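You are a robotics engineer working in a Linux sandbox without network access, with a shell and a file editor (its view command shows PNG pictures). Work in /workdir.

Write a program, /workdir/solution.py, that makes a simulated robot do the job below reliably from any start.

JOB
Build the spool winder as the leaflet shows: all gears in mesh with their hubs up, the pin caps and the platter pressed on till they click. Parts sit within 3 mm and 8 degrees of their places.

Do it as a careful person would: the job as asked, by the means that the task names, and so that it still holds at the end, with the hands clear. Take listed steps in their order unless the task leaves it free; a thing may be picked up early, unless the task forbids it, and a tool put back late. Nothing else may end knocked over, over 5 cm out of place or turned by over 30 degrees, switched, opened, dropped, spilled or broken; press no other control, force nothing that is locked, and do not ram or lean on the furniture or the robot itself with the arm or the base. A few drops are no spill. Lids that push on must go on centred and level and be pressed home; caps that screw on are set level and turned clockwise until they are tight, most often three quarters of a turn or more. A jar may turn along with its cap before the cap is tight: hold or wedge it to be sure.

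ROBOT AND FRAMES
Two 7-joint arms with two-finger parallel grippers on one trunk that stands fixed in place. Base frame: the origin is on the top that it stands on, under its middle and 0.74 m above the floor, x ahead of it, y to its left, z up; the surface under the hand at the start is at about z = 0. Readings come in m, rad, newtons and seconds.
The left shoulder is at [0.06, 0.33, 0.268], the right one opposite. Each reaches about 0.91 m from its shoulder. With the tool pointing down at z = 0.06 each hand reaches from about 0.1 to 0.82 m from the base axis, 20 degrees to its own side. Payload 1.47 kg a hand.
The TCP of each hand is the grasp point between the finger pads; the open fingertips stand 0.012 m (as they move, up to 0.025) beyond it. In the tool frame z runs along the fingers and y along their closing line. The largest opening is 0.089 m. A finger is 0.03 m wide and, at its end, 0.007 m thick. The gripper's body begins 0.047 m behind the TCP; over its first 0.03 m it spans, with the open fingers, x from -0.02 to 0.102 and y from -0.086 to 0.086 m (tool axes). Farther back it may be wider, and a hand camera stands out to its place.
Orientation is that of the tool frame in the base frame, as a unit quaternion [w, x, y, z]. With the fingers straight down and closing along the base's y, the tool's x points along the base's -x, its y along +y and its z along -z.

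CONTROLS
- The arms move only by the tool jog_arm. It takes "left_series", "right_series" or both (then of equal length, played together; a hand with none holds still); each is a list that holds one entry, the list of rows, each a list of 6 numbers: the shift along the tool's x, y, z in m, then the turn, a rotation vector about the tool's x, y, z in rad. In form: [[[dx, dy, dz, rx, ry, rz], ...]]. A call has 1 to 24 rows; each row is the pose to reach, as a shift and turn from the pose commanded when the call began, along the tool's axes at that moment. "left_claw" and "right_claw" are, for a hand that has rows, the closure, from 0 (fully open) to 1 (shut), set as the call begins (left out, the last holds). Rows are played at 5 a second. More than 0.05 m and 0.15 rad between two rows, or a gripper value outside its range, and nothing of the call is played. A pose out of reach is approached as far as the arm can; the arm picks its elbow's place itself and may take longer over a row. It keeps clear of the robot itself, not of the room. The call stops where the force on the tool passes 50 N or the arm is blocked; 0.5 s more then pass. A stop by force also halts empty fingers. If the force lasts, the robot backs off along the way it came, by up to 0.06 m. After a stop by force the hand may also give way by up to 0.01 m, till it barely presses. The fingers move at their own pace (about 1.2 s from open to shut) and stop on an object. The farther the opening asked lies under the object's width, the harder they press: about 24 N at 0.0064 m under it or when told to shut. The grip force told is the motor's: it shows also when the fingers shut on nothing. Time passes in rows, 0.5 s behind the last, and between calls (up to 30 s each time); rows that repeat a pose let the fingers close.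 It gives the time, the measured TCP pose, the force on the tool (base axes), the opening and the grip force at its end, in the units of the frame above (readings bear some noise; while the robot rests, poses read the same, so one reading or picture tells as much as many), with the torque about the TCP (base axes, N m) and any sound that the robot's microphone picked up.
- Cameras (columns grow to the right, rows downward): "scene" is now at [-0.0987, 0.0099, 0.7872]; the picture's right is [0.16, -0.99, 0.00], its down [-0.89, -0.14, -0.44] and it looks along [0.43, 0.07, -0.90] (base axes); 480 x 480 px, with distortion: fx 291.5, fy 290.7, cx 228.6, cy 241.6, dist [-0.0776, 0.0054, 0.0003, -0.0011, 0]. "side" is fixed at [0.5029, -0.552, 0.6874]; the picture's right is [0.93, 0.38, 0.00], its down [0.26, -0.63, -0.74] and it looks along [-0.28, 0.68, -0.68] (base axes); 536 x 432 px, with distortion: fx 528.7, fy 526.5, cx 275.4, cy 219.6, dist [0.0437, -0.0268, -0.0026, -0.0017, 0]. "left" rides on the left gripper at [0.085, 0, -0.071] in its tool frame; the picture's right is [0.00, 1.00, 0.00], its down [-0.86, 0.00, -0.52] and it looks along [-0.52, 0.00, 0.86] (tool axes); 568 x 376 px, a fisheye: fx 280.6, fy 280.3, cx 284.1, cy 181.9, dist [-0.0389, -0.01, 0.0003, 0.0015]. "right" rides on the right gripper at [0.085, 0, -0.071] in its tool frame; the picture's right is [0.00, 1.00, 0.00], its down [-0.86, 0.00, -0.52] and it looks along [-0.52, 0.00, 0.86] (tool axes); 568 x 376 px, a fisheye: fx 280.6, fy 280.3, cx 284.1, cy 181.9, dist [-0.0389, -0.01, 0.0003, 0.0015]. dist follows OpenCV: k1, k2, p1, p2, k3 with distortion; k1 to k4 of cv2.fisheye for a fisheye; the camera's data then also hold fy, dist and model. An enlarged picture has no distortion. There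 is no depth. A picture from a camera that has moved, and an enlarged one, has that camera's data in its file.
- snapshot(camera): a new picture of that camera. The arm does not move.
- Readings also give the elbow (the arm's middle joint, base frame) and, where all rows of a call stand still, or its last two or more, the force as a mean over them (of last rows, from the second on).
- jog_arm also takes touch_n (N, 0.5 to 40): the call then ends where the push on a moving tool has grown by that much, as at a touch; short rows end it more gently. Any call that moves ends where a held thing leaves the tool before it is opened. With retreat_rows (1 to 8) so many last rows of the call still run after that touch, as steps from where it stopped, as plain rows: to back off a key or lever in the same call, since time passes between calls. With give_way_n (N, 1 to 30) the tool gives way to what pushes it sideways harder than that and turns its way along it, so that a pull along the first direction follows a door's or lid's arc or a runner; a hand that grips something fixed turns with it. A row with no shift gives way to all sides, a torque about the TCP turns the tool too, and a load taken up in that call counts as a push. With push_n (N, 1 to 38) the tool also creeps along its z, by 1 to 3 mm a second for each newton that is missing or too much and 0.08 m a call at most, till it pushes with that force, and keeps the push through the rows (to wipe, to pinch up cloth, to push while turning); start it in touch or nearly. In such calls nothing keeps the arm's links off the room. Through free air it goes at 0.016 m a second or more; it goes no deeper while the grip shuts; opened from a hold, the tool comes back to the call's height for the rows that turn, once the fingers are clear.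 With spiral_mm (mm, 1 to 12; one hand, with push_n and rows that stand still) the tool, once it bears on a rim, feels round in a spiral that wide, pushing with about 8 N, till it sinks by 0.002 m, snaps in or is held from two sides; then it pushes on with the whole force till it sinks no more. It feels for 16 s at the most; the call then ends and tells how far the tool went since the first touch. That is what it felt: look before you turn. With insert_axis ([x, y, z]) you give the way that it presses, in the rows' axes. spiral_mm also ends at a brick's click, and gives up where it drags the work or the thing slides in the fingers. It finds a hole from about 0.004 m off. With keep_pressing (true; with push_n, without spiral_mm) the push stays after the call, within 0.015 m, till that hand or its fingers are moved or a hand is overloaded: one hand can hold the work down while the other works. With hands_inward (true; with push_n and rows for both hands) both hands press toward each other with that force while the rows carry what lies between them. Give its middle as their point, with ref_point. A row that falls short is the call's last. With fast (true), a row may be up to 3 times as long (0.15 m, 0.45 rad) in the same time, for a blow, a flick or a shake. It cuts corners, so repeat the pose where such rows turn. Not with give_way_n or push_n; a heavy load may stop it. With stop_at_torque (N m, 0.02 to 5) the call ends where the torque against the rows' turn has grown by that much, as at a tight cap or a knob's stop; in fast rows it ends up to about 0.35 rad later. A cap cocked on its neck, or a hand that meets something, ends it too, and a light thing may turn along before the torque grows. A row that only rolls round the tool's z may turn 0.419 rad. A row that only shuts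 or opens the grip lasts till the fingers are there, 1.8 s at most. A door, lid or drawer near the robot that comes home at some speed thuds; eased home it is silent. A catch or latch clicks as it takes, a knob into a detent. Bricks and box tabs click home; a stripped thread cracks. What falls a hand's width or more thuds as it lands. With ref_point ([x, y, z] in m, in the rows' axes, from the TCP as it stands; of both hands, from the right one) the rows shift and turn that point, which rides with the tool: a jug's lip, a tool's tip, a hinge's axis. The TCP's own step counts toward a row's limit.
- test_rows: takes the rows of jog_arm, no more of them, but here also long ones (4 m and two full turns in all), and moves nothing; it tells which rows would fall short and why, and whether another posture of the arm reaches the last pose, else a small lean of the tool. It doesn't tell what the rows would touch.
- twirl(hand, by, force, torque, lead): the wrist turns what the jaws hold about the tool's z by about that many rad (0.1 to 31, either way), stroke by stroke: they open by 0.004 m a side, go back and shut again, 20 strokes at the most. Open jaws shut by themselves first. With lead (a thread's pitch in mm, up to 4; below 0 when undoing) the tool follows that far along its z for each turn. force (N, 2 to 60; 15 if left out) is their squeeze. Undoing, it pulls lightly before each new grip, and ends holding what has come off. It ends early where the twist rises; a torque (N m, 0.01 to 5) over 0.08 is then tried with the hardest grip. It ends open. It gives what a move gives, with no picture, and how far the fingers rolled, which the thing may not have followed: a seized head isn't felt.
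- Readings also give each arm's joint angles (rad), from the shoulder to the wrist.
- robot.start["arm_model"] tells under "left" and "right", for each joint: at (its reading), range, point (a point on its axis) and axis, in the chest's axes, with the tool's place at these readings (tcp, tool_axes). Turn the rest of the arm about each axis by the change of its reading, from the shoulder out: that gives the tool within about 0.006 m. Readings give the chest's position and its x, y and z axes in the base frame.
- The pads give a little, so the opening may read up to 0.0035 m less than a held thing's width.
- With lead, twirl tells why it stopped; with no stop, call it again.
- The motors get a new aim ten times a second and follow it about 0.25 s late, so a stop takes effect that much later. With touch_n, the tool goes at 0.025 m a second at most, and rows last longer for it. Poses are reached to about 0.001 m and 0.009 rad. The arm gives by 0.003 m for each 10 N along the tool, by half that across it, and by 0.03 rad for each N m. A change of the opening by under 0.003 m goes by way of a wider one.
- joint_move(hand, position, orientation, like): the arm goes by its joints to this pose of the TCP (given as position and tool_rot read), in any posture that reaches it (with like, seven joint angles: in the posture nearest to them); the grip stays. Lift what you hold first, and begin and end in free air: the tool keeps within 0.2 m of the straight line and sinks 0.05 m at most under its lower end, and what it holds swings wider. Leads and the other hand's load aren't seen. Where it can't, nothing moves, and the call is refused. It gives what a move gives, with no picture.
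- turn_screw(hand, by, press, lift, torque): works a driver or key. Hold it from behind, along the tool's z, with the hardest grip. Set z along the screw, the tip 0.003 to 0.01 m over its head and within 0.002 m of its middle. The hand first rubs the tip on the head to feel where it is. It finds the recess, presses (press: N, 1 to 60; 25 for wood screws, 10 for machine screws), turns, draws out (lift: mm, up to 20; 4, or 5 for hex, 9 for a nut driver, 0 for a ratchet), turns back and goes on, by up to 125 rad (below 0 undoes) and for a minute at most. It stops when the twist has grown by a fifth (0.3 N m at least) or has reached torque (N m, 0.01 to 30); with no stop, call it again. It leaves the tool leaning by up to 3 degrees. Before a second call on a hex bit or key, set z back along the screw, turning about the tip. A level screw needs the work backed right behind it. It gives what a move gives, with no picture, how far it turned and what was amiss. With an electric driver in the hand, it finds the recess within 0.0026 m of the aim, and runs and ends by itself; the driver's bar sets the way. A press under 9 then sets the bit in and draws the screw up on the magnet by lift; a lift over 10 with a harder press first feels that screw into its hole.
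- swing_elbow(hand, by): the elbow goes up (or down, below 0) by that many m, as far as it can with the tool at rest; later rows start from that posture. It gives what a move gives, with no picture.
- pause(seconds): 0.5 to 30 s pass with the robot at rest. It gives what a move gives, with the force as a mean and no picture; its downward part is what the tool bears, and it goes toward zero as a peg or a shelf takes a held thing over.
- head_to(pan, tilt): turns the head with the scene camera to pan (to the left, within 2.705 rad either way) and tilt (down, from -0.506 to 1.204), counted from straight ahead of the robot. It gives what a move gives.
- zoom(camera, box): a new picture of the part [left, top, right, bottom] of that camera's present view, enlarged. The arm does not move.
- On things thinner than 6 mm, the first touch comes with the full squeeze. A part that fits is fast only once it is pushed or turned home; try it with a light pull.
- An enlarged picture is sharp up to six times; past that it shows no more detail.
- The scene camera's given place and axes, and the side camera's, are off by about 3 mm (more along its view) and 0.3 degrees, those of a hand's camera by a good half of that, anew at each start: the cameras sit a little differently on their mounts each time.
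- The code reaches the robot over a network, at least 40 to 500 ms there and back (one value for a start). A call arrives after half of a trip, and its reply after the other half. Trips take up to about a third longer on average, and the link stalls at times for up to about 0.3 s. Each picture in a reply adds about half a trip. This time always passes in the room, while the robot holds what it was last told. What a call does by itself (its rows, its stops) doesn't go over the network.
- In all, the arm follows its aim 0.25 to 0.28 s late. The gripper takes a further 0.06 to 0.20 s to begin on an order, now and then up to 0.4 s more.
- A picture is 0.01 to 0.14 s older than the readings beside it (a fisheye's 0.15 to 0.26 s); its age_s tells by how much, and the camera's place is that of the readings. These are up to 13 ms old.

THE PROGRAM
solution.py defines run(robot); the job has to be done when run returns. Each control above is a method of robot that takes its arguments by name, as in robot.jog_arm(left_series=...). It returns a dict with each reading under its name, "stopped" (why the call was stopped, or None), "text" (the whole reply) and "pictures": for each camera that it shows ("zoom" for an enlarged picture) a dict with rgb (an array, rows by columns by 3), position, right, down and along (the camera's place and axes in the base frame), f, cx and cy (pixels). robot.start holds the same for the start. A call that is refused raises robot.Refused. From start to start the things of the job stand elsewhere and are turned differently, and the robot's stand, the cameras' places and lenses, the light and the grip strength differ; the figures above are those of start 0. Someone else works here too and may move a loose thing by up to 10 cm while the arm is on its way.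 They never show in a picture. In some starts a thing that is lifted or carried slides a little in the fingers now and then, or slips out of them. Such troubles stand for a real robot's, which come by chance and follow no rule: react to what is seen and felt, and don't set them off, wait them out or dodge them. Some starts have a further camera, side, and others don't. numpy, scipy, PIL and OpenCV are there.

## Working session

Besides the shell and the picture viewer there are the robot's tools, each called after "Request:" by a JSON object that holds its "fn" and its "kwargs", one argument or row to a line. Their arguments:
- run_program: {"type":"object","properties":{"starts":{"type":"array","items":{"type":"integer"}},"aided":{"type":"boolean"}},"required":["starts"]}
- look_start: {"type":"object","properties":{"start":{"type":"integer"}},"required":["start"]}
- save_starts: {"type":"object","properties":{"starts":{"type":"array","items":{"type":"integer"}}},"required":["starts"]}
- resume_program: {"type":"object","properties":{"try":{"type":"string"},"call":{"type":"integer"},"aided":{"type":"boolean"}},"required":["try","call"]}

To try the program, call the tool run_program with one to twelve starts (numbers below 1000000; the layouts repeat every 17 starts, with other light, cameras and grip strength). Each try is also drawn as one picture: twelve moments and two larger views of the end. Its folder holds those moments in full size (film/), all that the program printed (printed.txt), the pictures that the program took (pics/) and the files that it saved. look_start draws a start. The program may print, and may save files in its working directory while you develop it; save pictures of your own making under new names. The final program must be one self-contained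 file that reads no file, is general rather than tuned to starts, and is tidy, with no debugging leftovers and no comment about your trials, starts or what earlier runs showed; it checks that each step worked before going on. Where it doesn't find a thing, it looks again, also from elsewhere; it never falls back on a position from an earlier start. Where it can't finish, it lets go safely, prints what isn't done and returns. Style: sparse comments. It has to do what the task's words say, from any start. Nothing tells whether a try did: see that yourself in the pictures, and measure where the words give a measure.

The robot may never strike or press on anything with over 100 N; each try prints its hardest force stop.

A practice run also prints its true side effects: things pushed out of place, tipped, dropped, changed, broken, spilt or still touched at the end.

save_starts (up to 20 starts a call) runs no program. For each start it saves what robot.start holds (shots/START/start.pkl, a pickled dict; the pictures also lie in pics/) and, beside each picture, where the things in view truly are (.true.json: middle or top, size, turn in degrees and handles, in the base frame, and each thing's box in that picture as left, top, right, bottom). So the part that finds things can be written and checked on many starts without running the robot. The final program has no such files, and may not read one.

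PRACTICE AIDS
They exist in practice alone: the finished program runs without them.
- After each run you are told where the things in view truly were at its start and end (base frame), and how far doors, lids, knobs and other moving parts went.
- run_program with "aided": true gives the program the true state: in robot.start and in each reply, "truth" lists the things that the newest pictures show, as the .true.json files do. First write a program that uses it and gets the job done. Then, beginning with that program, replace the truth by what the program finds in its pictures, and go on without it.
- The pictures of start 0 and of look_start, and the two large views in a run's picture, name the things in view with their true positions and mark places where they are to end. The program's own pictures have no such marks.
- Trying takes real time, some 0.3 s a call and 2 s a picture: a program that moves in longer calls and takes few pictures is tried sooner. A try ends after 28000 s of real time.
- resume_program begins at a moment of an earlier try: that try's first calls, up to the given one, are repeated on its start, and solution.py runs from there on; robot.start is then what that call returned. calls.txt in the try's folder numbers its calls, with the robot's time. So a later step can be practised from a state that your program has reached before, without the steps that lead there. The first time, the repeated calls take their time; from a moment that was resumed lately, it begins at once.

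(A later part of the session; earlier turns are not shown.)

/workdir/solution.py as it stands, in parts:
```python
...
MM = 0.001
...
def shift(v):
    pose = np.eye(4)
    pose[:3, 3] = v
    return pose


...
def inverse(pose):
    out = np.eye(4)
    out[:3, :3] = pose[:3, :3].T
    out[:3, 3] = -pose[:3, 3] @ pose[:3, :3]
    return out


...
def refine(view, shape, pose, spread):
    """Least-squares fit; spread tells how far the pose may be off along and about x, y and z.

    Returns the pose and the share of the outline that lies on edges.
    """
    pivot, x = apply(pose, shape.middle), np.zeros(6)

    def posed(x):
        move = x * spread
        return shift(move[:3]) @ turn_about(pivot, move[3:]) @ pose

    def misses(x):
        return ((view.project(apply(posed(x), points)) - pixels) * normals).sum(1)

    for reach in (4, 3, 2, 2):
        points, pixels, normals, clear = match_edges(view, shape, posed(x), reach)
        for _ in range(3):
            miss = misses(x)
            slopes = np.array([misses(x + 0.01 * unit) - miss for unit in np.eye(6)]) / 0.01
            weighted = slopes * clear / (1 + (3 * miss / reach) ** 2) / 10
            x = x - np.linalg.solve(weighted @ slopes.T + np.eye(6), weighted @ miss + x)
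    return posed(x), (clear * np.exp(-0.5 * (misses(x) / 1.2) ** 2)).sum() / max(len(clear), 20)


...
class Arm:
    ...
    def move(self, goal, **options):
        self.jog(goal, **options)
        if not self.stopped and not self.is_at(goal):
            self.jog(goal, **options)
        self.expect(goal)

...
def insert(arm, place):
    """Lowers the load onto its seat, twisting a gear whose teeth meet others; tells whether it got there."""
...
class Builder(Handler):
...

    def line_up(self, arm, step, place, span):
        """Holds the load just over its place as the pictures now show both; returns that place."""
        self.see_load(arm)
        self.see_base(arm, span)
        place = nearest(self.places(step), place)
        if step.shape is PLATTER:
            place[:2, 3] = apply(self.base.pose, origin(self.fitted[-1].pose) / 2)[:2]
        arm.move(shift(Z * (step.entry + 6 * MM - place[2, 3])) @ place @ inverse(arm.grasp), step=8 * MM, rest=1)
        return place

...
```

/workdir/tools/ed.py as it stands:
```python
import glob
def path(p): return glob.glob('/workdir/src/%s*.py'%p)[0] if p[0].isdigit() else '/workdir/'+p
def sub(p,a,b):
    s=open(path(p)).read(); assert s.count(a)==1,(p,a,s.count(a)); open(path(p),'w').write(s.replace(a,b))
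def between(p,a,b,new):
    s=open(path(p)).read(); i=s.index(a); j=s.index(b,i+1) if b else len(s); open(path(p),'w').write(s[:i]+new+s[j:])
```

```bash
cd /workdir && cat src/50_bench.py src/60_survey.py
```

```text
# ---------------------------------------------------------------- what stands where, and ways round it

HOVER = 0.17

Stance = namedtuple("Stance", "cost arm goal joints opening width", defaults=[0])


def above(goal):
    return goal @ shift(-Z * max(HOVER - goal[2, 3], 0.03))


def cheapest(stances):
    return min(stances, key=lambda stance: stance.cost)


def nearest(poses, pose):
    return min(poses, key=lambda other: norm(origin(other) - origin(pose)) + 0.05 * abs(other - pose)[:3, :3].sum())


class Part:
    def __init__(self, shape, pose):
        self.shape, self.pose = shape, pose

    def middle(self):
        return apply(self.pose, self.shape.middle)

    def stands(self):
        return tilt_of(self.pose) < 0.1 and self.pose[2, 3] < 5 * MM

    def is_propped(self):
        return min(abs(self.shape.lowest(self.pose) - level) for level in (0, DECK)) > 3 * MM

    def obstacles(self):
        if self.shape is BASE:
            deck = box(self.pose, (-DECK_HALF, -DECK_HALF, 0), (DECK_HALF, DECK_HALF, DECK))
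            knob = box(self.pose, (0, 0.028, 0), (DECK_HALF + 12 * MM, 0.052, 0.045))
            pins = [post(pin, 4 * MM, PIN_TOP) for pin in apply(self.pose, PINS)]
            return [deck, knob, post(origin(self.pose), 2.5 * MM, SHAFT_TOP), *pins]
        if tilt_of(self.pose) > 0.2:
            return [cluster([self.middle()], self.shape.reach)]
        return [post(origin(self.pose), radius, height) for radius, height in self.shape.bulk]

    def distance(self, points):
        return np.min([obstacle(points) for obstacle in self.obstacles()], 0)


class Bench:
    """The arms and the things on the table. The poses of fitted parts are kept in the base's frame."""

    def __init__(self, link):
        self.link, self.arms = link, [Arm(link, side) for side in SHOULDERS]
        self.base, self.loose, self.fitted = None, [], []
        self.random, self.whim = np.random.default_rng(0), 0.0
        self.latest, self.snags = None, []
        # Until the room is seen, the arms stay high and within their own width.
        self.bounds = [enclosure((-0.45, -0.8, -1), (2, 0.49, 2)), box(np.eye(4), (0.45, -2, 0), (2, 2, 0.28))]

    def things(self):
        built = [Part(part.shape, self.base.pose @ part.pose) for part in self.fitted]
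        return self.loose + built + ([self.base] if self.base else [])

    def space(self, points, ignore=None):
        return np.min([thing.distance(points) for thing in self.things() if thing is not ignore], 0)

    def other(self, arm):
        return self.arms[arm is self.arms[0]]

    def gaps(self, arm, q, hand, ignore=None):
        """The room (obstacle, posture) left round an arm, in units of a comfortable distance."""
        obstacles = [TABLE, *MAST, *self.bounds, *resting_arm(self.other(arm).shoulder, self.other(arm).rest)]
        obstacles += [thing.distance for thing in self.things() if thing is not ignore]
        centres, radii = arm_balls(arm.shoulder, q, hand)
        distances = np.array([own_gaps(arm.shoulder, centres, radii)] + [obstacle(centres) for obstacle in obstacles])
        return ((distances - radii) / (3 * MM + radii / 4)).min(-1)

    def stance(self, arm, goals, opening, ignore=None, surcharge=lambda goal: 0.0):
        """The easiest of some tool poses to come down to, with the joint angles from which to do so."""
        options = [(goal, surcharge(goal), q) for goal in goals for q in postures(arm.shoulder, above(goal))]
        if not options:
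            return Stance(np.inf, arm, None, None, opening)
        goals, cost, high = map(np.array, zip(*options))
        low, sound = jogged(arm.shoulder, high, goals[:, :3, 3])
        cost[~sound] = np.inf
        cost[sound] += strain(low[sound]) + strain(high[sound])
        cost += 0.1 * norm(high - arm.joints) + self.whim * self.random.random(len(goals))
        cost += 4 * np.arccos(np.minimum(-goals[:, 2, 2], 1))
        for snag in self.snags:
            cost += 15 * (snag.arm is arm) * np.exp(-norm((high - snag.joints) * [2, 2, 2, 2, 2, 2, 0.3]) ** 2)
            cost += 10 * np.exp(-5 * ((goals - snag.goal) ** 2).sum((1, 2)))
        for q in (low, high):
            left = np.isfinite(cost)
            if left.any():
                gaps = self.gaps(arm, q[left], hand_balls(opening), ignore)
                cost[left] += np.where(gaps > 0, 6 * np.exp(-abs(gaps)), np.inf).sum(0)
        return Stance(cost.min(), arm, goals[cost.argmin()], high[cost.argmin()], opening)

    def easiest(self, *task):
        return cheapest(self.stance(arm, *task) for arm in self.arms)

    def route(self, arm, goal, direct):
        """Postures that lead clear of everything to a goal; ways grow at random from both ends till they meet."""
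        hand = hand_balls(arm.opening)
        if arm.load:
            rim = heading(np.arange(12) * np.pi / 6) * max(arm.load.shape.radius - 0.01, 0) + Z * 0.01
            hand = np.vstack([hand, np.c_[apply(arm.grasp, rim), np.full(12, 0.012)]])
        needed = np.minimum(self.gaps(arm, np.array([arm.joints, goal]), hand).min(1) - 0.1, 1)

        def clear(a, b):
            path = np.linspace(a, b, 3 + int(abs(a - b).max() / 0.06))
            return is_direct(arm.shoulder, legs(a, b)) and (self.gaps(arm, path, hand).min(1) > needed).all()

        if direct and clear(arm.joints, goal):
            return [goal]
        outward, inward = [[arm.joints]], [[goal]]
        for attempt in range(600):
            ways, others = (outward, inward) if attempt % 2 else (inward, outward)
            blend = self.random.dirichlet([1, 1, 1]) @ [arm.joints, goal, PARKED]
            via = np.clip(blend + self.random.normal(0, min(attempt / 150, 0.8), 7), LOWEST + 0.2, HIGHEST - 0.2)
            way, other = (min(side, key=lambda way: norm(way[-1] - via) + len(way) / 2) for side in (ways, others))
            via = way[-1] + (via - way[-1]) * self.random.choice([1, 0.3])
            if clear(way[-1], via):
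                ways.append([*way, via])
                if clear(other[-1], via):
                    return [*way, via, *other[::-1]][::1 if ways is outward else -1][1:]
        raise Refusal(f"no way was found for the {arm.side} arm")

    def travel(self, arm, goal):
        refused = []
        while len(refused) < 5 and sum(np.allclose(joints, goal) for joints in refused) < 2:
            route = self.route(arm, goal, direct=not refused)
            try:
                for stop in route:
                    for joints in legs(arm.joints, stop)[1:]:
                        before = arm.joints
                        arm.swing(joints)
                return
            except Refusal:
                refused.append(joints)
            except Bump:
                arm.swing(before)
                raise
        raise Refusal(f"the {arm.side} arm declines the way")

    def park(self, arm, joints):
        if abs(arm.joints - joints).max() > 0.3:
            self.travel(arm, joints)

    def approach(self, stance):
        if not np.isfinite(stance.cost):
            raise Blocked("no hand can get at the place")
        other = self.other(stance.arm)
        self.park(other, other.rest)
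        self.latest = stance
        self.travel(stance.arm, stance.joints)


# ---------------------------------------------------------------- looking

KIT = [BASE, PLATTER, RING, SUN, *[PLANET] * 3, *[CAP] * 3, *[BUSH] * 3]
SURE = {BASE: 0.4, PLATTER: 0.3, RING: 0.28, SUN: 0.2, PLANET: 0.2, CAP: 0.36, BUSH: 0.3}  # quality of a true fit
ROUGH = 16 * MM  # how far off a place may be that was seen from afar
TILE = 0.18
TILES = [AHEAD + (x, y, 0) for y in (-0.13, 0.13, -0.39, 0.39) for x in (0.09, -0.19)]


class Scene(Bench):
    """Keeps what is known of the bench in step with the pictures."""

    def __init__(self, link):
        super().__init__(link)
        self.cameras = [Camera(link, name) for name in ("scene", "side") if name in link.start["pictures"]]
        self.cameras[1:1] = [arm.camera for arm in self.arms]
        self.room, self.base_known = None, False
        self.fall, self.doubts = None, []  # where a part last fell, and where parts were sought in vain

    def look(self, camera, point, radius):
        screens = [(thing.shape, thing.pose) for thing in (self.things() if self.base_known else self.loose)]
        for arm in self.arms:
            screens += [arm.fingers()] + ([(arm.load.shape, arm.pose @ arm.grasp)] if arm.load else [])
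        return camera.look(point, radius, screens)

    def missing(self):
        known = [part.shape for part in self.loose + self.fitted + [arm.load for arm in self.arms if arm.load]]
        known += [BASE] * self.base_known
        return [shape for shape in SURE if known.count(shape) < KIT.count(shape)]

    def stand_back(self):
        for arm in sorted(self.arms, key=lambda arm: arm.pose[2, 3]):
            self.park(arm, PARKED)

    def see_room(self):
        self.stand_back()
        self.room = Room(self.cameras[0].look(AHEAD, 0.6))
        self.bounds = self.room.obstacles

    def survey(self):
        """Looks for what is missing: from afar, then with the arms drawn back, then from close by.

        A part that fell is only looked for from close by, where it shows which way up it lies.
        """
        fall, self.fall = None if self.fall is None else origin(self.fall) * (1, 1, 0), None
        places = [doubt * (1, 1, 0) for doubt in self.doubts[-1:]] + TILES
        if fall is None:
            self.scan_table(places)
        if fall is None and self.missing():
            self.stand_back()
            for arm, opening in zip(self.arms, (WIDEST, 0)):
                if not arm.load:
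                    arm.jog(opening=opening)
            self.scan_table(places)
        if self.base:
            places.insert(-len(TILES), origin(self.base.pose))
        for middle in places if fall is None else sorted([fall, *places], key=lambda place: norm(place - fall)):
            if self.missing():
                with suppress(Refusal):
                    self.hunt(middle)

    def hunt(self, middle):
        """Brings a hand's camera over a part of the table and takes in what is missing, however it lies."""
        goals = [downward(middle + Z * 0.25 + heading(yaw) * 0.06, yaw) for yaw in np.arange(8) * np.pi / 4]
        stance = cheapest(self.stance(arm, goals, arm.opening) for arm in self.arms)
        self.approach(stance)
        camera = stance.arm.camera
        if self.base_known and norm(origin(self.base.pose) - middle) < 0.1:
            with suppress(Trouble):
                self.see_base(stance.arm, ROUGH)
        if not self.base_known:
            self.scan(camera, middle, TILE, [BASE])
        view = self.look(camera, middle, TILE)
        for shape in self.missing() if self.base_known else ():
            for point in islice(filter(self.room.is_free, spots(view, shape, middle, TILE)), 5):
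                if shape in self.missing():
                    self.inspect(camera, shape, point + shape.middle)

    def inspect(self, camera, shape, middle):
        """Takes in a part that shows at a point of the table: it may rest there, lean or lie on the base."""
        view = self.look(camera, middle, min(3.3 * shape.reach, 0.12))
        raised = view.on_level(view.project(middle), DECK + 0.01 + shape.height / 2)
        pose, quality = locate_fallen(view, shape, middle, propped=False)
        on_base = self.base.distance(raised) < 0.045
        if quality < SURE[shape] + 0.15 and (on_base or self.space(middle) < 2 * shape.reach):
            other = locate_fallen(view, shape, raised if on_base else middle, propped=True)
            if self.space(apply(other[0], shape.middle)) < shape.reach + 0.01:
                pose, quality = best_fit([(pose, quality), (other[0], other[1] - 0.07)])
        if quality < SURE[shape] + 0.04 or not has_paint(view, shape, pose):
            return
        if shape is BUSH and pose[2, 2] < 0:
            pose = pose @ turn_about(shape.middle, X * np.pi)
        if tilt_of(pose) < 0.08:
            pose = upright(origin(pose), yaw_of(pose))
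        for level in (0, DECK):
            if abs(shape.lowest(pose) - level + 3 * MM) < 8 * MM:
                pose = onto(level, shape, pose, origin(view.pose))
        part = Part(shape, pose)
        twins = [thing for thing in self.things() if thing.shape is shape]
        if shape.lowest(pose) > -MM and all(norm(twin.middle() - part.middle()) > 0.9 * shape.reach for twin in twins):
            self.loose.append(part)

    def scan_table(self, places):
        for camera, middle in product(self.cameras, [None, *places]):
            with suppress(Trouble):
                if middle is None and not self.base_known:
                    self.scan(camera, AHEAD, 0.45, [BASE])
                elif middle is not None and self.missing():
                    self.scan(camera, middle, TILE)

    def scan(self, camera, middle, radius, shapes=SURE):
        view = self.look(camera, middle, radius)
        for shape in shapes:
            for point in spots(view, shape, middle, radius) if shape in self.missing() else ():
                if shape in self.missing() and self.has_room(shape, point):
                    with suppress(Trouble):
                        self.identify(camera, view, shape, point)

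    def has_room(self, shape, point):
        """Whether a further thing may stand there; two cameras may see the same one a little apart."""
        others = self.things() if self.base_known else self.loose
        gaps = [thing.distance(point + Z * 5 * MM) - 12 * MM * (thing.shape is shape)
                for thing in others if thing.shape.radius >= shape.radius]
        return self.room.is_free(point) and min(gaps, default=1) > shape.radius / 2

    def identify(self, camera, view, shape, point):
        span = 10 * MM + shape.radius / (3 if shape is RING else 7)
        pose, quality = locate(view, shape, upright(point), span, min(shape.pitch / 2, np.pi / 4))
        if quality < 0.6 * SURE[shape]:
            return
        radius = max(1.3 * shape.reach, 0.1 * norm(origin(view.pose) - point))
        view = self.look(camera, apply(pose, shape.middle), radius)
        if shape is BASE:
            turned = [pose @ turn(Z * k * np.pi / 2) for k in range(4)]
            pose, quality = best_fit(locate(view, self.assembly(), start, 2 * MM, 0.03) for start in turned)
        else:
            pose, quality = locate(view, shape, pose, 2 * MM)
        if quality < SURE[shape] or view.exposure(shape, pose) < 0.5 or not self.has_room(shape, origin(pose)):
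            return
        pose[2, 3] = point[2]
        if shape is BASE:
            self.base, self.base_known = Part(shape, pose), True
        else:
            self.loose.append(Part(shape, pose))

    def assembly(self, kinds=(CAP, RING, PLATTER)):
        return Assembly(BASE, [(part.shape, part.pose) for part in self.fitted if part.shape in kinds])

    def forget(self, thing):
        """Has a thing looked for anew; from close by if it has fallen or was sought there in vain before."""
        if thing is self.base:
            self.base_known = False
        else:
            self.loose.remove(thing)
        if not thing.stands() or any(norm(doubt - thing.middle()) < 0.02 for doubt in self.doubts):
            self.fall = thing.pose
        self.doubts.append(thing.middle())

    def see_part(self, arm, part, span):
        shape = part.shape
        view = self.look(arm.camera, part.middle(), shape.reach + span + 8 * MM)
        spread = leeway(shape, height=0.3 * MM) if part.stands() else freedom(part.is_propped()) / 2
        pose, quality = track(view, shape, part.pose, span, shape.pitch / 2, spread)
        if quality < 0.8 * SURE[shape]:
            self.forget(part)
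            raise Trouble(f"the {shape.name} is no longer where it was")
        if part.stands():
            pose[2, 3] = part.pose[2, 3]
        part.pose = pose

    def see_base(self, arm, span):
        """Measures the base from close by; its known height also tells how high the camera sits."""
        view = self.look(arm.camera, apply(self.base.pose, Z * DECK), 0.1 + span)
        pose, quality = locate(view, self.assembly(), self.base.pose, span, 0.04, 2 * MM)
        if quality < 0.8 * SURE[BASE]:
            self.forget(self.base)
            raise Trouble("the base is no longer where it was")
        arm.height_errors.append(np.median(arm.height_errors or 0) + pose[2, 3])
        arm.place_camera()
        view.pose[2, 3], pose[2, 3] = arm.camera.pose[2, 3], 0
        self.base.pose = refine(view, self.assembly(), pose, leeway(BASE))[0]
        for part in self.fitted:
            if part.shape in (SUN, PLANET):
                pose, quality = locate(view, part.shape, self.base.pose @ part.pose, MM)
                if quality > SURE[part.shape]:
                    part.pose = inverse(self.base.pose) @ pose
        return view

    def see_load(self, arm, slide=3 * MM):
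        """Measures the load in the fingers; its height is in doubt only if it has shifted in the picture."""
        shape, before = arm.load.shape, arm.pose @ arm.grasp
        view = self.look(arm.camera, apply(before, shape.middle), shape.reach + 12 * MM)
        pose, quality = track(view, shape, before, 7 * MM, shape.pitch / 4, leeway(shape, tilt=0.02))
        if slide and (norm(origin(pose - before)) > 0.7 * MM or quality < SURE[shape]):
            pose, quality = refine(view, shape, pose, leeway(shape, slide, slide, 0.1))
        if quality < 0.45 * SURE[shape]:
            raise Trouble(f"the {shape.name} does not sit in the fingers as it did")
        arm.grasp = inverse(arm.pose) @ pose
```

```bash
cd /workdir && cat src/65_handle.py; cat build.sh; cat dev/log.py
```

```text
# ---------------------------------------------------------------- handling

YAWS = np.radians(np.arange(0, 360, 15))
ROOMY, SLACK = 12 * MM, 5 * MM  # how much wider than a part the fingers open to take it and to let it go
AWKWARD = 12  # the cost of a stance from which a detour is better
LEANS = np.radians([0, -1, 1, -16, 16, -32, 32])
LEAN_BACK = 0.62  # as far as the hand can lean toward its camera over the table
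PINCHES = [(0.8, 10), (0.6, 10), (0.3, 11), (0, 11), (0, 0), (0, -11), (-0.3, -11), (-0.55, -10)]  # lean, mm off middle


def grips(shape, pose, leans=(0,)):
    """Tool poses that grip a part from its top; a leaning hand holds it near the pads' lower corner."""
    poses = []
    for lean, yaw, side in product(leans, YAWS + bearing(pose[2]), {shape.grip_offset, -shape.grip_offset}):
        tips = pose @ downward(Z * (shape.grip_height + 7 * MM * abs(np.sin(lean))), yaw, lean)
        poses.append(tips @ shift([8 * MM * np.sign(lean), side, -fingertip(shape.grip_width)]))
    return poses


def holds(part):
    """Widths of a part, each with tool poses that grip it so: from its top, across it or from end to end."""
    shape, axis = part.shape, part.pose[:3, 2]
    if tilt_of(part.pose) < 1.1:
        yield shape.grip_width, grips(shape, part.pose, LEANS)
    if tilt_of(part.pose) > 0.3 and shape.is_small:
        yaws = YAWS + bearing(axis)
        skew = abs(heading(yaws + np.pi / 2) @ axis)
        across, endwise = (2 * shape.radius, shape.bulk[0, 1], skew < 0.45), (shape.height, shape.height, skew > 0.97)
        for width, height, fitting in (across, endwise):
            middle = apply(part.pose, Z * height / 2)
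            yield width, [downward(middle, yaw, lean) @ shift([aside * MM, 0, 2 * MM - fingertip(width)])
                          for yaw, (lean, aside) in product(yaws[fitting], PINCHES)]


def landing(shape, grasp):
    """The tilt at which a load comes to rest once the hand has turned it as far toward upright as it can."""
    return min(shape.rests, key=lambda rest: abs(np.pi - tilt_of(grasp) - LEAN_BACK + 0.2 - rest))


def release_pose(arm):
    """The tool pose that leaves the load at the origin, as upright and as low as the hand can bring it."""
    shape, tool, balls = arm.load.shape, inverse(arm.grasp), hand_balls(arm.grip)
    axis = np.cross(Z, tool[:3, 2] + 1e-6 * tool[:3, 0])
    tool = turn(axis / norm(axis) * max(np.pi - tilt_of(tool) - LEAN_BACK, landing(shape, arm.grasp))) @ tool
    tips = (apply(tool, balls[:, :3])[:, 2] - balls[:, 3]).min() - 2.5 * MM
    return shift(-Z * min(shape.lowest(tool @ arm.grasp), tips)) @ tool


def rise(arm):
    if arm.pose[2, 3] < HOVER - 0.015:
        arm.move(arm.aim @ shift(-Z * 0.02), step=5 * MM)
        arm.move(above(arm.aim), step=0.02)


def let_go(arm, width):
    arm.load = None
    arm.jog(opening=width + SLACK)


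class Handler(Scene):
    def any_grip(self, part):
        """A stance to take up a part that is only to be set down again, nearer to upright if it has fallen."""
        def surcharge(goal):
            grasp = inverse(goal) @ part.pose
            futile = landing(part.shape, grasp) > max(tilt_of(part.pose) - 0.3, 0)
            return 14 * futile + 30 * abs(grasp[1, 2]) * norm(grasp[::2, 2]) + 200 * abs(grasp[0, 3])

        stances = []
        for (width, goals), room in product(holds(part), (ROOMY, SLACK)):
            stance = self.easiest(goals, width + room, part, surcharge)
            stances.append(stance._replace(cost=stance.cost + 12 * (room == SLACK), width=width))
        return cheapest(stances)

    def pick(self, part, stance):
        arm, shape, planned = stance.arm, part.shape, part.middle()

        def goal():
            return shift(part.middle() - planned) @ stance.goal

        self.approach(stance)
        self.see_part(arm, part, ROUGH if part.stands() else 12 * MM)
        clear = shape.reach if shape.is_small and not part.stands() else shape.height - shape.grip_height
        care = {} if part.stands() else {"touch_n": 5}
        arm.move(goal() @ shift(-Z * (clear + 8 * MM)), step=0.015, opening=stance.opening, **care)
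        self.see_part(arm, part, 3 * MM if part.stands() else 6 * MM)
        arm.move(goal(), step=4 * MM, touch_n=5)
        arm.jog(opening=0)
        if abs(arm.opening - stance.width) > 4 * MM:
            self.forget(part)
            arm.jog(opening=stance.opening)
            raise Trouble(f"the fingers missed the {shape.name}")
        self.loose.remove(part)
        self.link.clicked = False
        arm.load, arm.grasp, arm.grip = part, inverse(arm.pose) @ part.pose, arm.opening
        if part.stands():
            self.see_load(arm, slide=0)
        else:
            arm.move(shift(Z * 0.02) @ arm.aim, step=4 * MM)
        arm.move(above(arm.aim), step=0.02)
        return arm

    def set_down(self, arm, takers):
        shape, room, tool = arm.load.shape, self.room, release_pose(arm)
        width = arm.grip or 2 * shape.reach
        grid = np.array(list(product(np.arange(room.near + 0.03, room.far - 0.04, 0.03),
                                     np.arange(room.right + 0.06, room.left - 0.06, 0.03), [0])))
        space = self.space(grid + Z * 5 * MM) - shape.radius
        options = []
        for point in grid[np.argsort(self.random.random(len(grid)) * 0.02 - np.minimum(space, 0.05))[:16]]:
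            stance = self.stance(arm, [upright(point, yaw) @ tool for yaw in YAWS[::2]], width + SLACK)
            if np.isfinite(stance.cost):
                left, goals = stance.goal @ arm.grasp, grips(shape, shift(point))[::3]
                if landing(shape, arm.grasp):
                    goals = [downward(point + Z * 0.03, bearing(-left[:3, 2]), PINCHES[0][0])]
                again = cheapest(self.stance(taker, goals, width + ROOMY) for taker in takers)
                stance = stance._replace(cost=stance.cost + min(again.cost, 50))
            options.append(stance)
        stance = cheapest(options)
        self.approach(stance)
        arm.move(shift(Z * 0.015) @ stance.goal, step=0.015)
        arm.jog(shift(-Z * 0.03) @ arm.aim, step=1.5 * MM, touch_n=3)
        if not arm.stopped:
            raise Trouble("no support was felt")
        part = Part(shape, stance.goal @ arm.grasp)
        let_go(arm, width)
        rise(arm)
        return part

    def recover(self, part):
        """Sets a fallen part down in the open, or draws it there with shut fingers if they cannot get round it."""
        shape, grip = part.shape, self.any_grip(part)
        top = part.middle() * (1, 1, 2) - Z * shape.lowest(part.pose)
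        goals = [downward(top, yaw, lean) @ shift([(aside + 6 * lean) * MM, 0, -fingertip(0)])
                 for yaw, (lean, aside) in product(YAWS, PINCHES)]
        rake = self.easiest(goals, 0, part)
        if grip.cost < rake.cost + 50 or not shape.is_small:
            self.fall = self.set_down(self.pick(part, grip), self.arms).pose
            return
        self.approach(rake)
        arm, planned = rake.arm, part.middle()
        self.see_part(arm, part, 12 * MM)
        moves = heading(YAWS) * 0.02
        ways = np.array([part.middle() + moves / 4, part.middle() + moves, origin(rake.goal) - Z * 0.02 + moves])
        obstacles = [*self.bounds, *MAST, *map(column, SHOULDERS.values())]
        obstacles += [obstacle for thing in self.things() if thing is not part for obstacle in thing.obstacles()]
        crowding = sum(np.exp(-obstacle(ways) / 0.01).sum(0) for obstacle in obstacles)
        arm.move(shift(part.middle() - planned + Z * 0.01) @ rake.goal, step=8 * MM, opening=0, touch_n=5)
        self.forget(part)
        arm.jog(shift(-Z * 0.015) @ arm.aim, step=1.5 * MM, touch_n=3)
        arm.jog(shift(moves[crowding.argmin()]) @ arm.aim, step=MM, push_n=3)
        rise(arm)

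    def way_for_base(self):
        """The slide that best frees the parts near the base; what lies under it passes between its side walls."""
        lying = [(part.middle(), part.shape.radius) for part in self.loose if part.middle()[2] < DECK]
        lying += [(self.base.middle(), DECK_HALF)] * bool(self.missing())
        points, radii = map(np.array, zip(*lying))
        under = self.base.distance(points) < 0
        fixed = [*self.bounds, MAST[0], *map(column, SHOULDERS.values())]
        options = []
        for way in heading(yaw_of(self.base.pose) + YAWS[::12 if under.any() else 2]):
            for move in np.outer(np.arange(0.02, 0.2, 0.01), way):
                middle, spaces = self.base.middle() + move, self.base.distance(points - move) - radii
                room = min(obstacle(middle) for obstacle in fixed) - BASE.radius
                if min([room, middle[0] - 0.1, *spaces[~under]]) < 5 * MM:
                    break
                options.append((move, np.minimum(spaces, 0.05).sum() + min(room, 0.15) / 3 - norm(move) / 10))
        if not options:
            raise Trouble("the base is hemmed in")
        return shift(best_fit(options)[0])

    def drag_base(self):
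        def lever(goal):
            return 500 * abs(np.cross(origin(goal - planned), origin(move))[2]) / norm(origin(move))

        planned, move = self.base.pose, self.way_for_base()
        goals = [goal for pin in PINS for goal in grips(BASE, planned @ shift(pin))]
        stance = self.easiest(goals, BASE.grip_width + ROOMY, self.base, lever)
        arm = stance.arm
        if not np.isfinite(stance.cost) or self.stance(arm, [move @ stance.goal], 0.02, self.base).cost > 50:
            raise Trouble("the base cannot be moved")
        self.approach(stance)
        self.see_base(arm, ROUGH)
        arm.move(self.base.pose @ inverse(planned) @ stance.goal, step=5 * MM, opening=stance.opening, touch_n=5)
        arm.jog(opening=0)
        arm.jog(move @ arm.aim, step=5 * MM, touch_n=15)
        self.base_known = False
        let_go(arm, BASE.grip_width)
        rise(arm)


#!/bin/sh
# ./build.sh [dev files...]
cd /workdir; cat src/*.py > solution.py
for f in "$@"; do cat dev/$f.py >> solution.py; done
python3 -m py_compile solution.py

# ======== dev logging
import pickle, re, time, traceback
np.set_printoptions(precision=2, suppress=True, linewidth=200)
LOGF = None; VIEWS = []; NOW = [0]; CALLS = [0]
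def note(*a):
    global LOGF
    if LOGF is None: LOGF = open("log.txt", "w")
    print("%4d %5.0f" % (CALLS[0], NOW[0]), *a, file=LOGF, flush=True)
def ps(p): return "(%.1f %.1f %.1f y%.1f t%.1f)" % (*(origin(p) * 1e3), np.degrees(yaw_of(p)), np.degrees(tilt_of(p)))
class Spy:
    def __init__(s, robot): s._r = robot; s.start = robot.start; s.Refused = robot.Refused; s.truth = robot.start.get("truth"); SPY.append(s)
    def __getattr__(s, name):
        def call(**kw):
            CALLS[0] += 1
            try: r = getattr(s._r, name)(**kw)
            except s._r.Refused as e: note(name, "REFUSED", e, np.array(kw.get("like", 0))); raise
            if "truth" in r: s.truth = r["truth"]
            NOW[0] = r.get("time_s", NOW[0])
            side = kw.get("hand") or ("left" if "left_series" in kw else "right")
            if side + "_position" in r:
                rows = kw.get(side + "_series", [[[]]])[0]
                extra = {k: v for k, v in r.items() if "joints allow" not in k and not k.startswith(("left_", "right_", "chest", "head")) and k not in ("text", "truth", "pictures", "stopped", "time_s")}
                extra.update({k: v for k, v in r.items() if k.startswith(side) and "joints allow" not in k and "mean" not in k and k.split("_", 1)[-1] not in ("position", "tool_rot", "contact_force", "ft_torque", "gripper_width", "finger_force", "joint angles", "elbow")})
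                note("  ", name[:5], side[0], len(rows), np.array(rows[-1][:3]) * 1e3, {k: round(v, 2) for k, v in kw.items() if isinstance(v, (int, float))} or "", "->", np.array(r[side + "_position"]) * 1e3, "F", r[side + "_contact_force"], "w", r[side + "_gripper_width"], r[side + "_finger_force"], "q", np.array(r[side + "_joint angles"]).round(2), "TOUCH" if "changed by as much" in (r["stopped"] or "") else r["stopped"] or "", {k: v for k, v in extra.items() if not k.startswith("stopped")} or "")
                s.last = r
            return r
        return call
_refine = refine
def refine(view, shape, pose, spread):
    out, q = _refine(view, shape, pose, spread)
    if not hasattr(view, "marks"): return out, q
    view.marks.append((shape.name, out, q, view.outline(shape, out)[1].astype(np.float32), view.pose.copy()))
    if view.call and len(view.marks) < 12 and not QUIET[0]: note("   fit", shape.name, ps(out), "q%.2f" % q)
    return out, q
QUIET = [False]
def dump():
    pickle.dump([dict(call=v.call, png=v.png, pose=v.pose, f=v.focal, cx=v.centre[0], cy=v.centre[1], marks=v.marks, screens=v.screens, truth=v.truth) for v in VIEWS], open("views.pkl", "wb"))
SPY = []
_run = globals().get("run")
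def run(robot):
    if robot.start.get("time_s", 1) > 0:
        st = dict(robot.pause(seconds=.5)); st["pictures"] = {}; T = {}
        for c in ("scene", "left", "right"):
            r = robot.snapshot(camera=c); st["pictures"].update(r["pictures"]); T.update({(t["name"], *np.round(t["centre"], 2)): t for t in r.get("truth", [])})
        st["truth"] = list(T.values()); robot.start.clear(); robot.start.update(st); CALLS[0] = 4
    try: (globals().get("main") or _run)(Spy(robot))
    except Exception: traceback.print_exc(); note(traceback.format_exc())
    finally: dump(); print("calls", CALLS[0], "time", NOW[0], "cpu %.0f" % time.process_time(), "MB", __import__("resource").getrusage(0).ru_maxrss // 1024)

NAMES = {"winder base": BASE, "sun gear": SUN, "bronze bush": BUSH, "planet gear": PLANET, "pin cap": CAP, "ring gear": RING, "spool platter": PLATTER}
_print = print
def print(*a, **k):
    if "file" not in k: note("!!", *a); a = ("[%d]" % CALLS[0], *a)
    _print(*a, **k)
def true(robot, shape, point):
    T = [t for t in robot.truth or [] if NAMES.get(t["name"]) is shape]
    if not T: return ""
    t = min(T, key=lambda t: norm(point - t["centre"])); return "TRUE %s y%s t%s z%s" % (np.array(t["centre"]) * 1e3, t["yaw"], t["tilt"], t["foot_top_z"][0])
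def hook(cls, name, before=None, after=None):
    f = getattr(cls, name) if cls else globals()[name]
    def g(*a, **k):
        if before: before(*a)
        r = f(*a, **k)
        if after: after(r, *a)
        return r
    setattr(cls, name, g) if cls else globals().__setitem__(name, g)
class Kept: pass
def keep(v, *a):
    k = Kept(); k.marks = v.marks = []; k.call = v.call = CALLS[0]; k.pose, k.focal, k.centre = v.pose, v.focal, v.centre
    k.screens = [(s.name, s.radius, p) for s, p in v.screens]; k.png = cv2.imencode(".jpg", v.rgb[..., ::-1], [1, 93])[1]; k.truth = SPY[0].truth; VIEWS.append(k)
def quiet(x): QUIET[0] = x
hook(Camera, "look", None, keep)
hook(Builder, "approach", lambda s, st: note("== approach", st.arm.side, "load" if st.arm.load else "", "%.1f" % st.cost, st.goal is not None and ps(st.goal), st.joints))
hook(Builder, "fetch", lambda s, step: note("=====", step.shape.name))
hook(Builder, "see_room", None, lambda r, s: note("== room", np.array([s.room.near, s.room.far, s.room.right, s.room.left, s.room.wall]) * 1e3))
hook(Builder, "survey", lambda s: (quiet(True), note("== survey for", [m.name for m in s.missing()])), lambda r, s: (quiet(False), note("== found", [(p.shape.name[:5], *(origin(p.pose) * 1e3).round().astype(int).tolist()) for p in s.loose], s.base and ps(s.base.pose), "missing", [m.name for m in s.missing()])))
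hook(Builder, "see_load", None, lambda r, s, arm: note("   grasp ", ps(arm.grasp), apply(arm.pose @ arm.grasp, arm.load.shape.middle) * 1e3, true(SPY[0], arm.load.shape, origin(arm.pose))))
hook(None, "lower", None, lambda r, arm, goal: note("   short %.1f" % (r * 1e3), (origin(arm.pose) - origin(goal))[:2] * 1e3))
_fallen = locate_fallen
def locate_fallen(view, shape, middle, propped):
    pose, q = _fallen(view, shape, middle, propped)
    view.marks.append((shape.name, pose, q, view.outline(shape, pose)[1].astype(np.float32), view.pose.copy()))
    note("   fallen", shape.name, apply(pose, shape.middle) * 1e3, "t%.0f q%.2f %s" % (np.degrees(tilt_of(pose)), q, "P" * propped), has_paint(view, shape, pose), true(SPY[0], shape, middle))
    return pose, q
_build = Builder.build
def build(s):
    try: _build(s)
    except Exception: traceback.print_exc(); raise
Builder.build = build
```

```bash
cd /workdir && cp -r src src_032 && cd tools && python3 - <<'E'
from ed import *
sub('70','''        for _ in range(3):
            place = self.line_up(arm, step, place, 3 * MM)
            if insert(arm, place):
''','''        for nudge in np.outer([0, 0, MM, -MM], arm.aim[:3, 0]):  # pictures are least sure along the line of sight
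            place = self.line_up(arm, step, place, 3 * MM, nudge)
            if insert(arm, shift(nudge) @ place):
''')
sub('70','def line_up(self, arm, step, place, span):','def line_up(self, arm, step, place, span, nudge=0):')
sub('70','''        arm.move(shift(Z * (step.entry + 6 * MM - place[2, 3])) @ place @ inverse(arm.grasp), step=8 * MM, rest=1)
''','''        over = shift(nudge + Z * (step.entry + 6 * MM - place[2, 3])) @ place
        arm.move(over @ inverse(arm.grasp), step=8 * MM, rest=1)
''')
E
cd .. && ./build.sh && awk 'length>120' solution.py | wc -l && diff -r src src_032; grep -nE "open\(|pickle|debug|trial|start [0-9]|truth" solution.py; md5sum solution.py
```

```text
0
diff -r src/70_job.py src_032/70_job.py
162,164c162,164
<         for nudge in np.outer([0, 0, MM, -MM], arm.aim[:3, 0]):  # pictures are least sure along the line of sight
<             place = self.line_up(arm, step, place, 3 * MM, nudge)
<             if insert(arm, shift(nudge) @ place):
---
>         for _ in range(3):
>             place = self.line_up(arm, step, place, 3 * MM)
>             if insert(arm, place):
171c171
<     def line_up(self, arm, step, place, span, nudge=0):
---
>     def line_up(self, arm, step, place, span):
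178,179c178
<         over = shift(nudge + Z * (step.entry + 6 * MM - place[2, 3])) @ place
<         arm.move(over @ inverse(arm.grasp), step=8 * MM, rest=1)
---
>         arm.move(shift(Z * (step.entry + 6 * MM - place[2, 3])) @ place @ inverse(arm.grasp), step=8 * MM, rest=1)
5a19fad4a7d217dc969852618df8fb1c  solution.py
```

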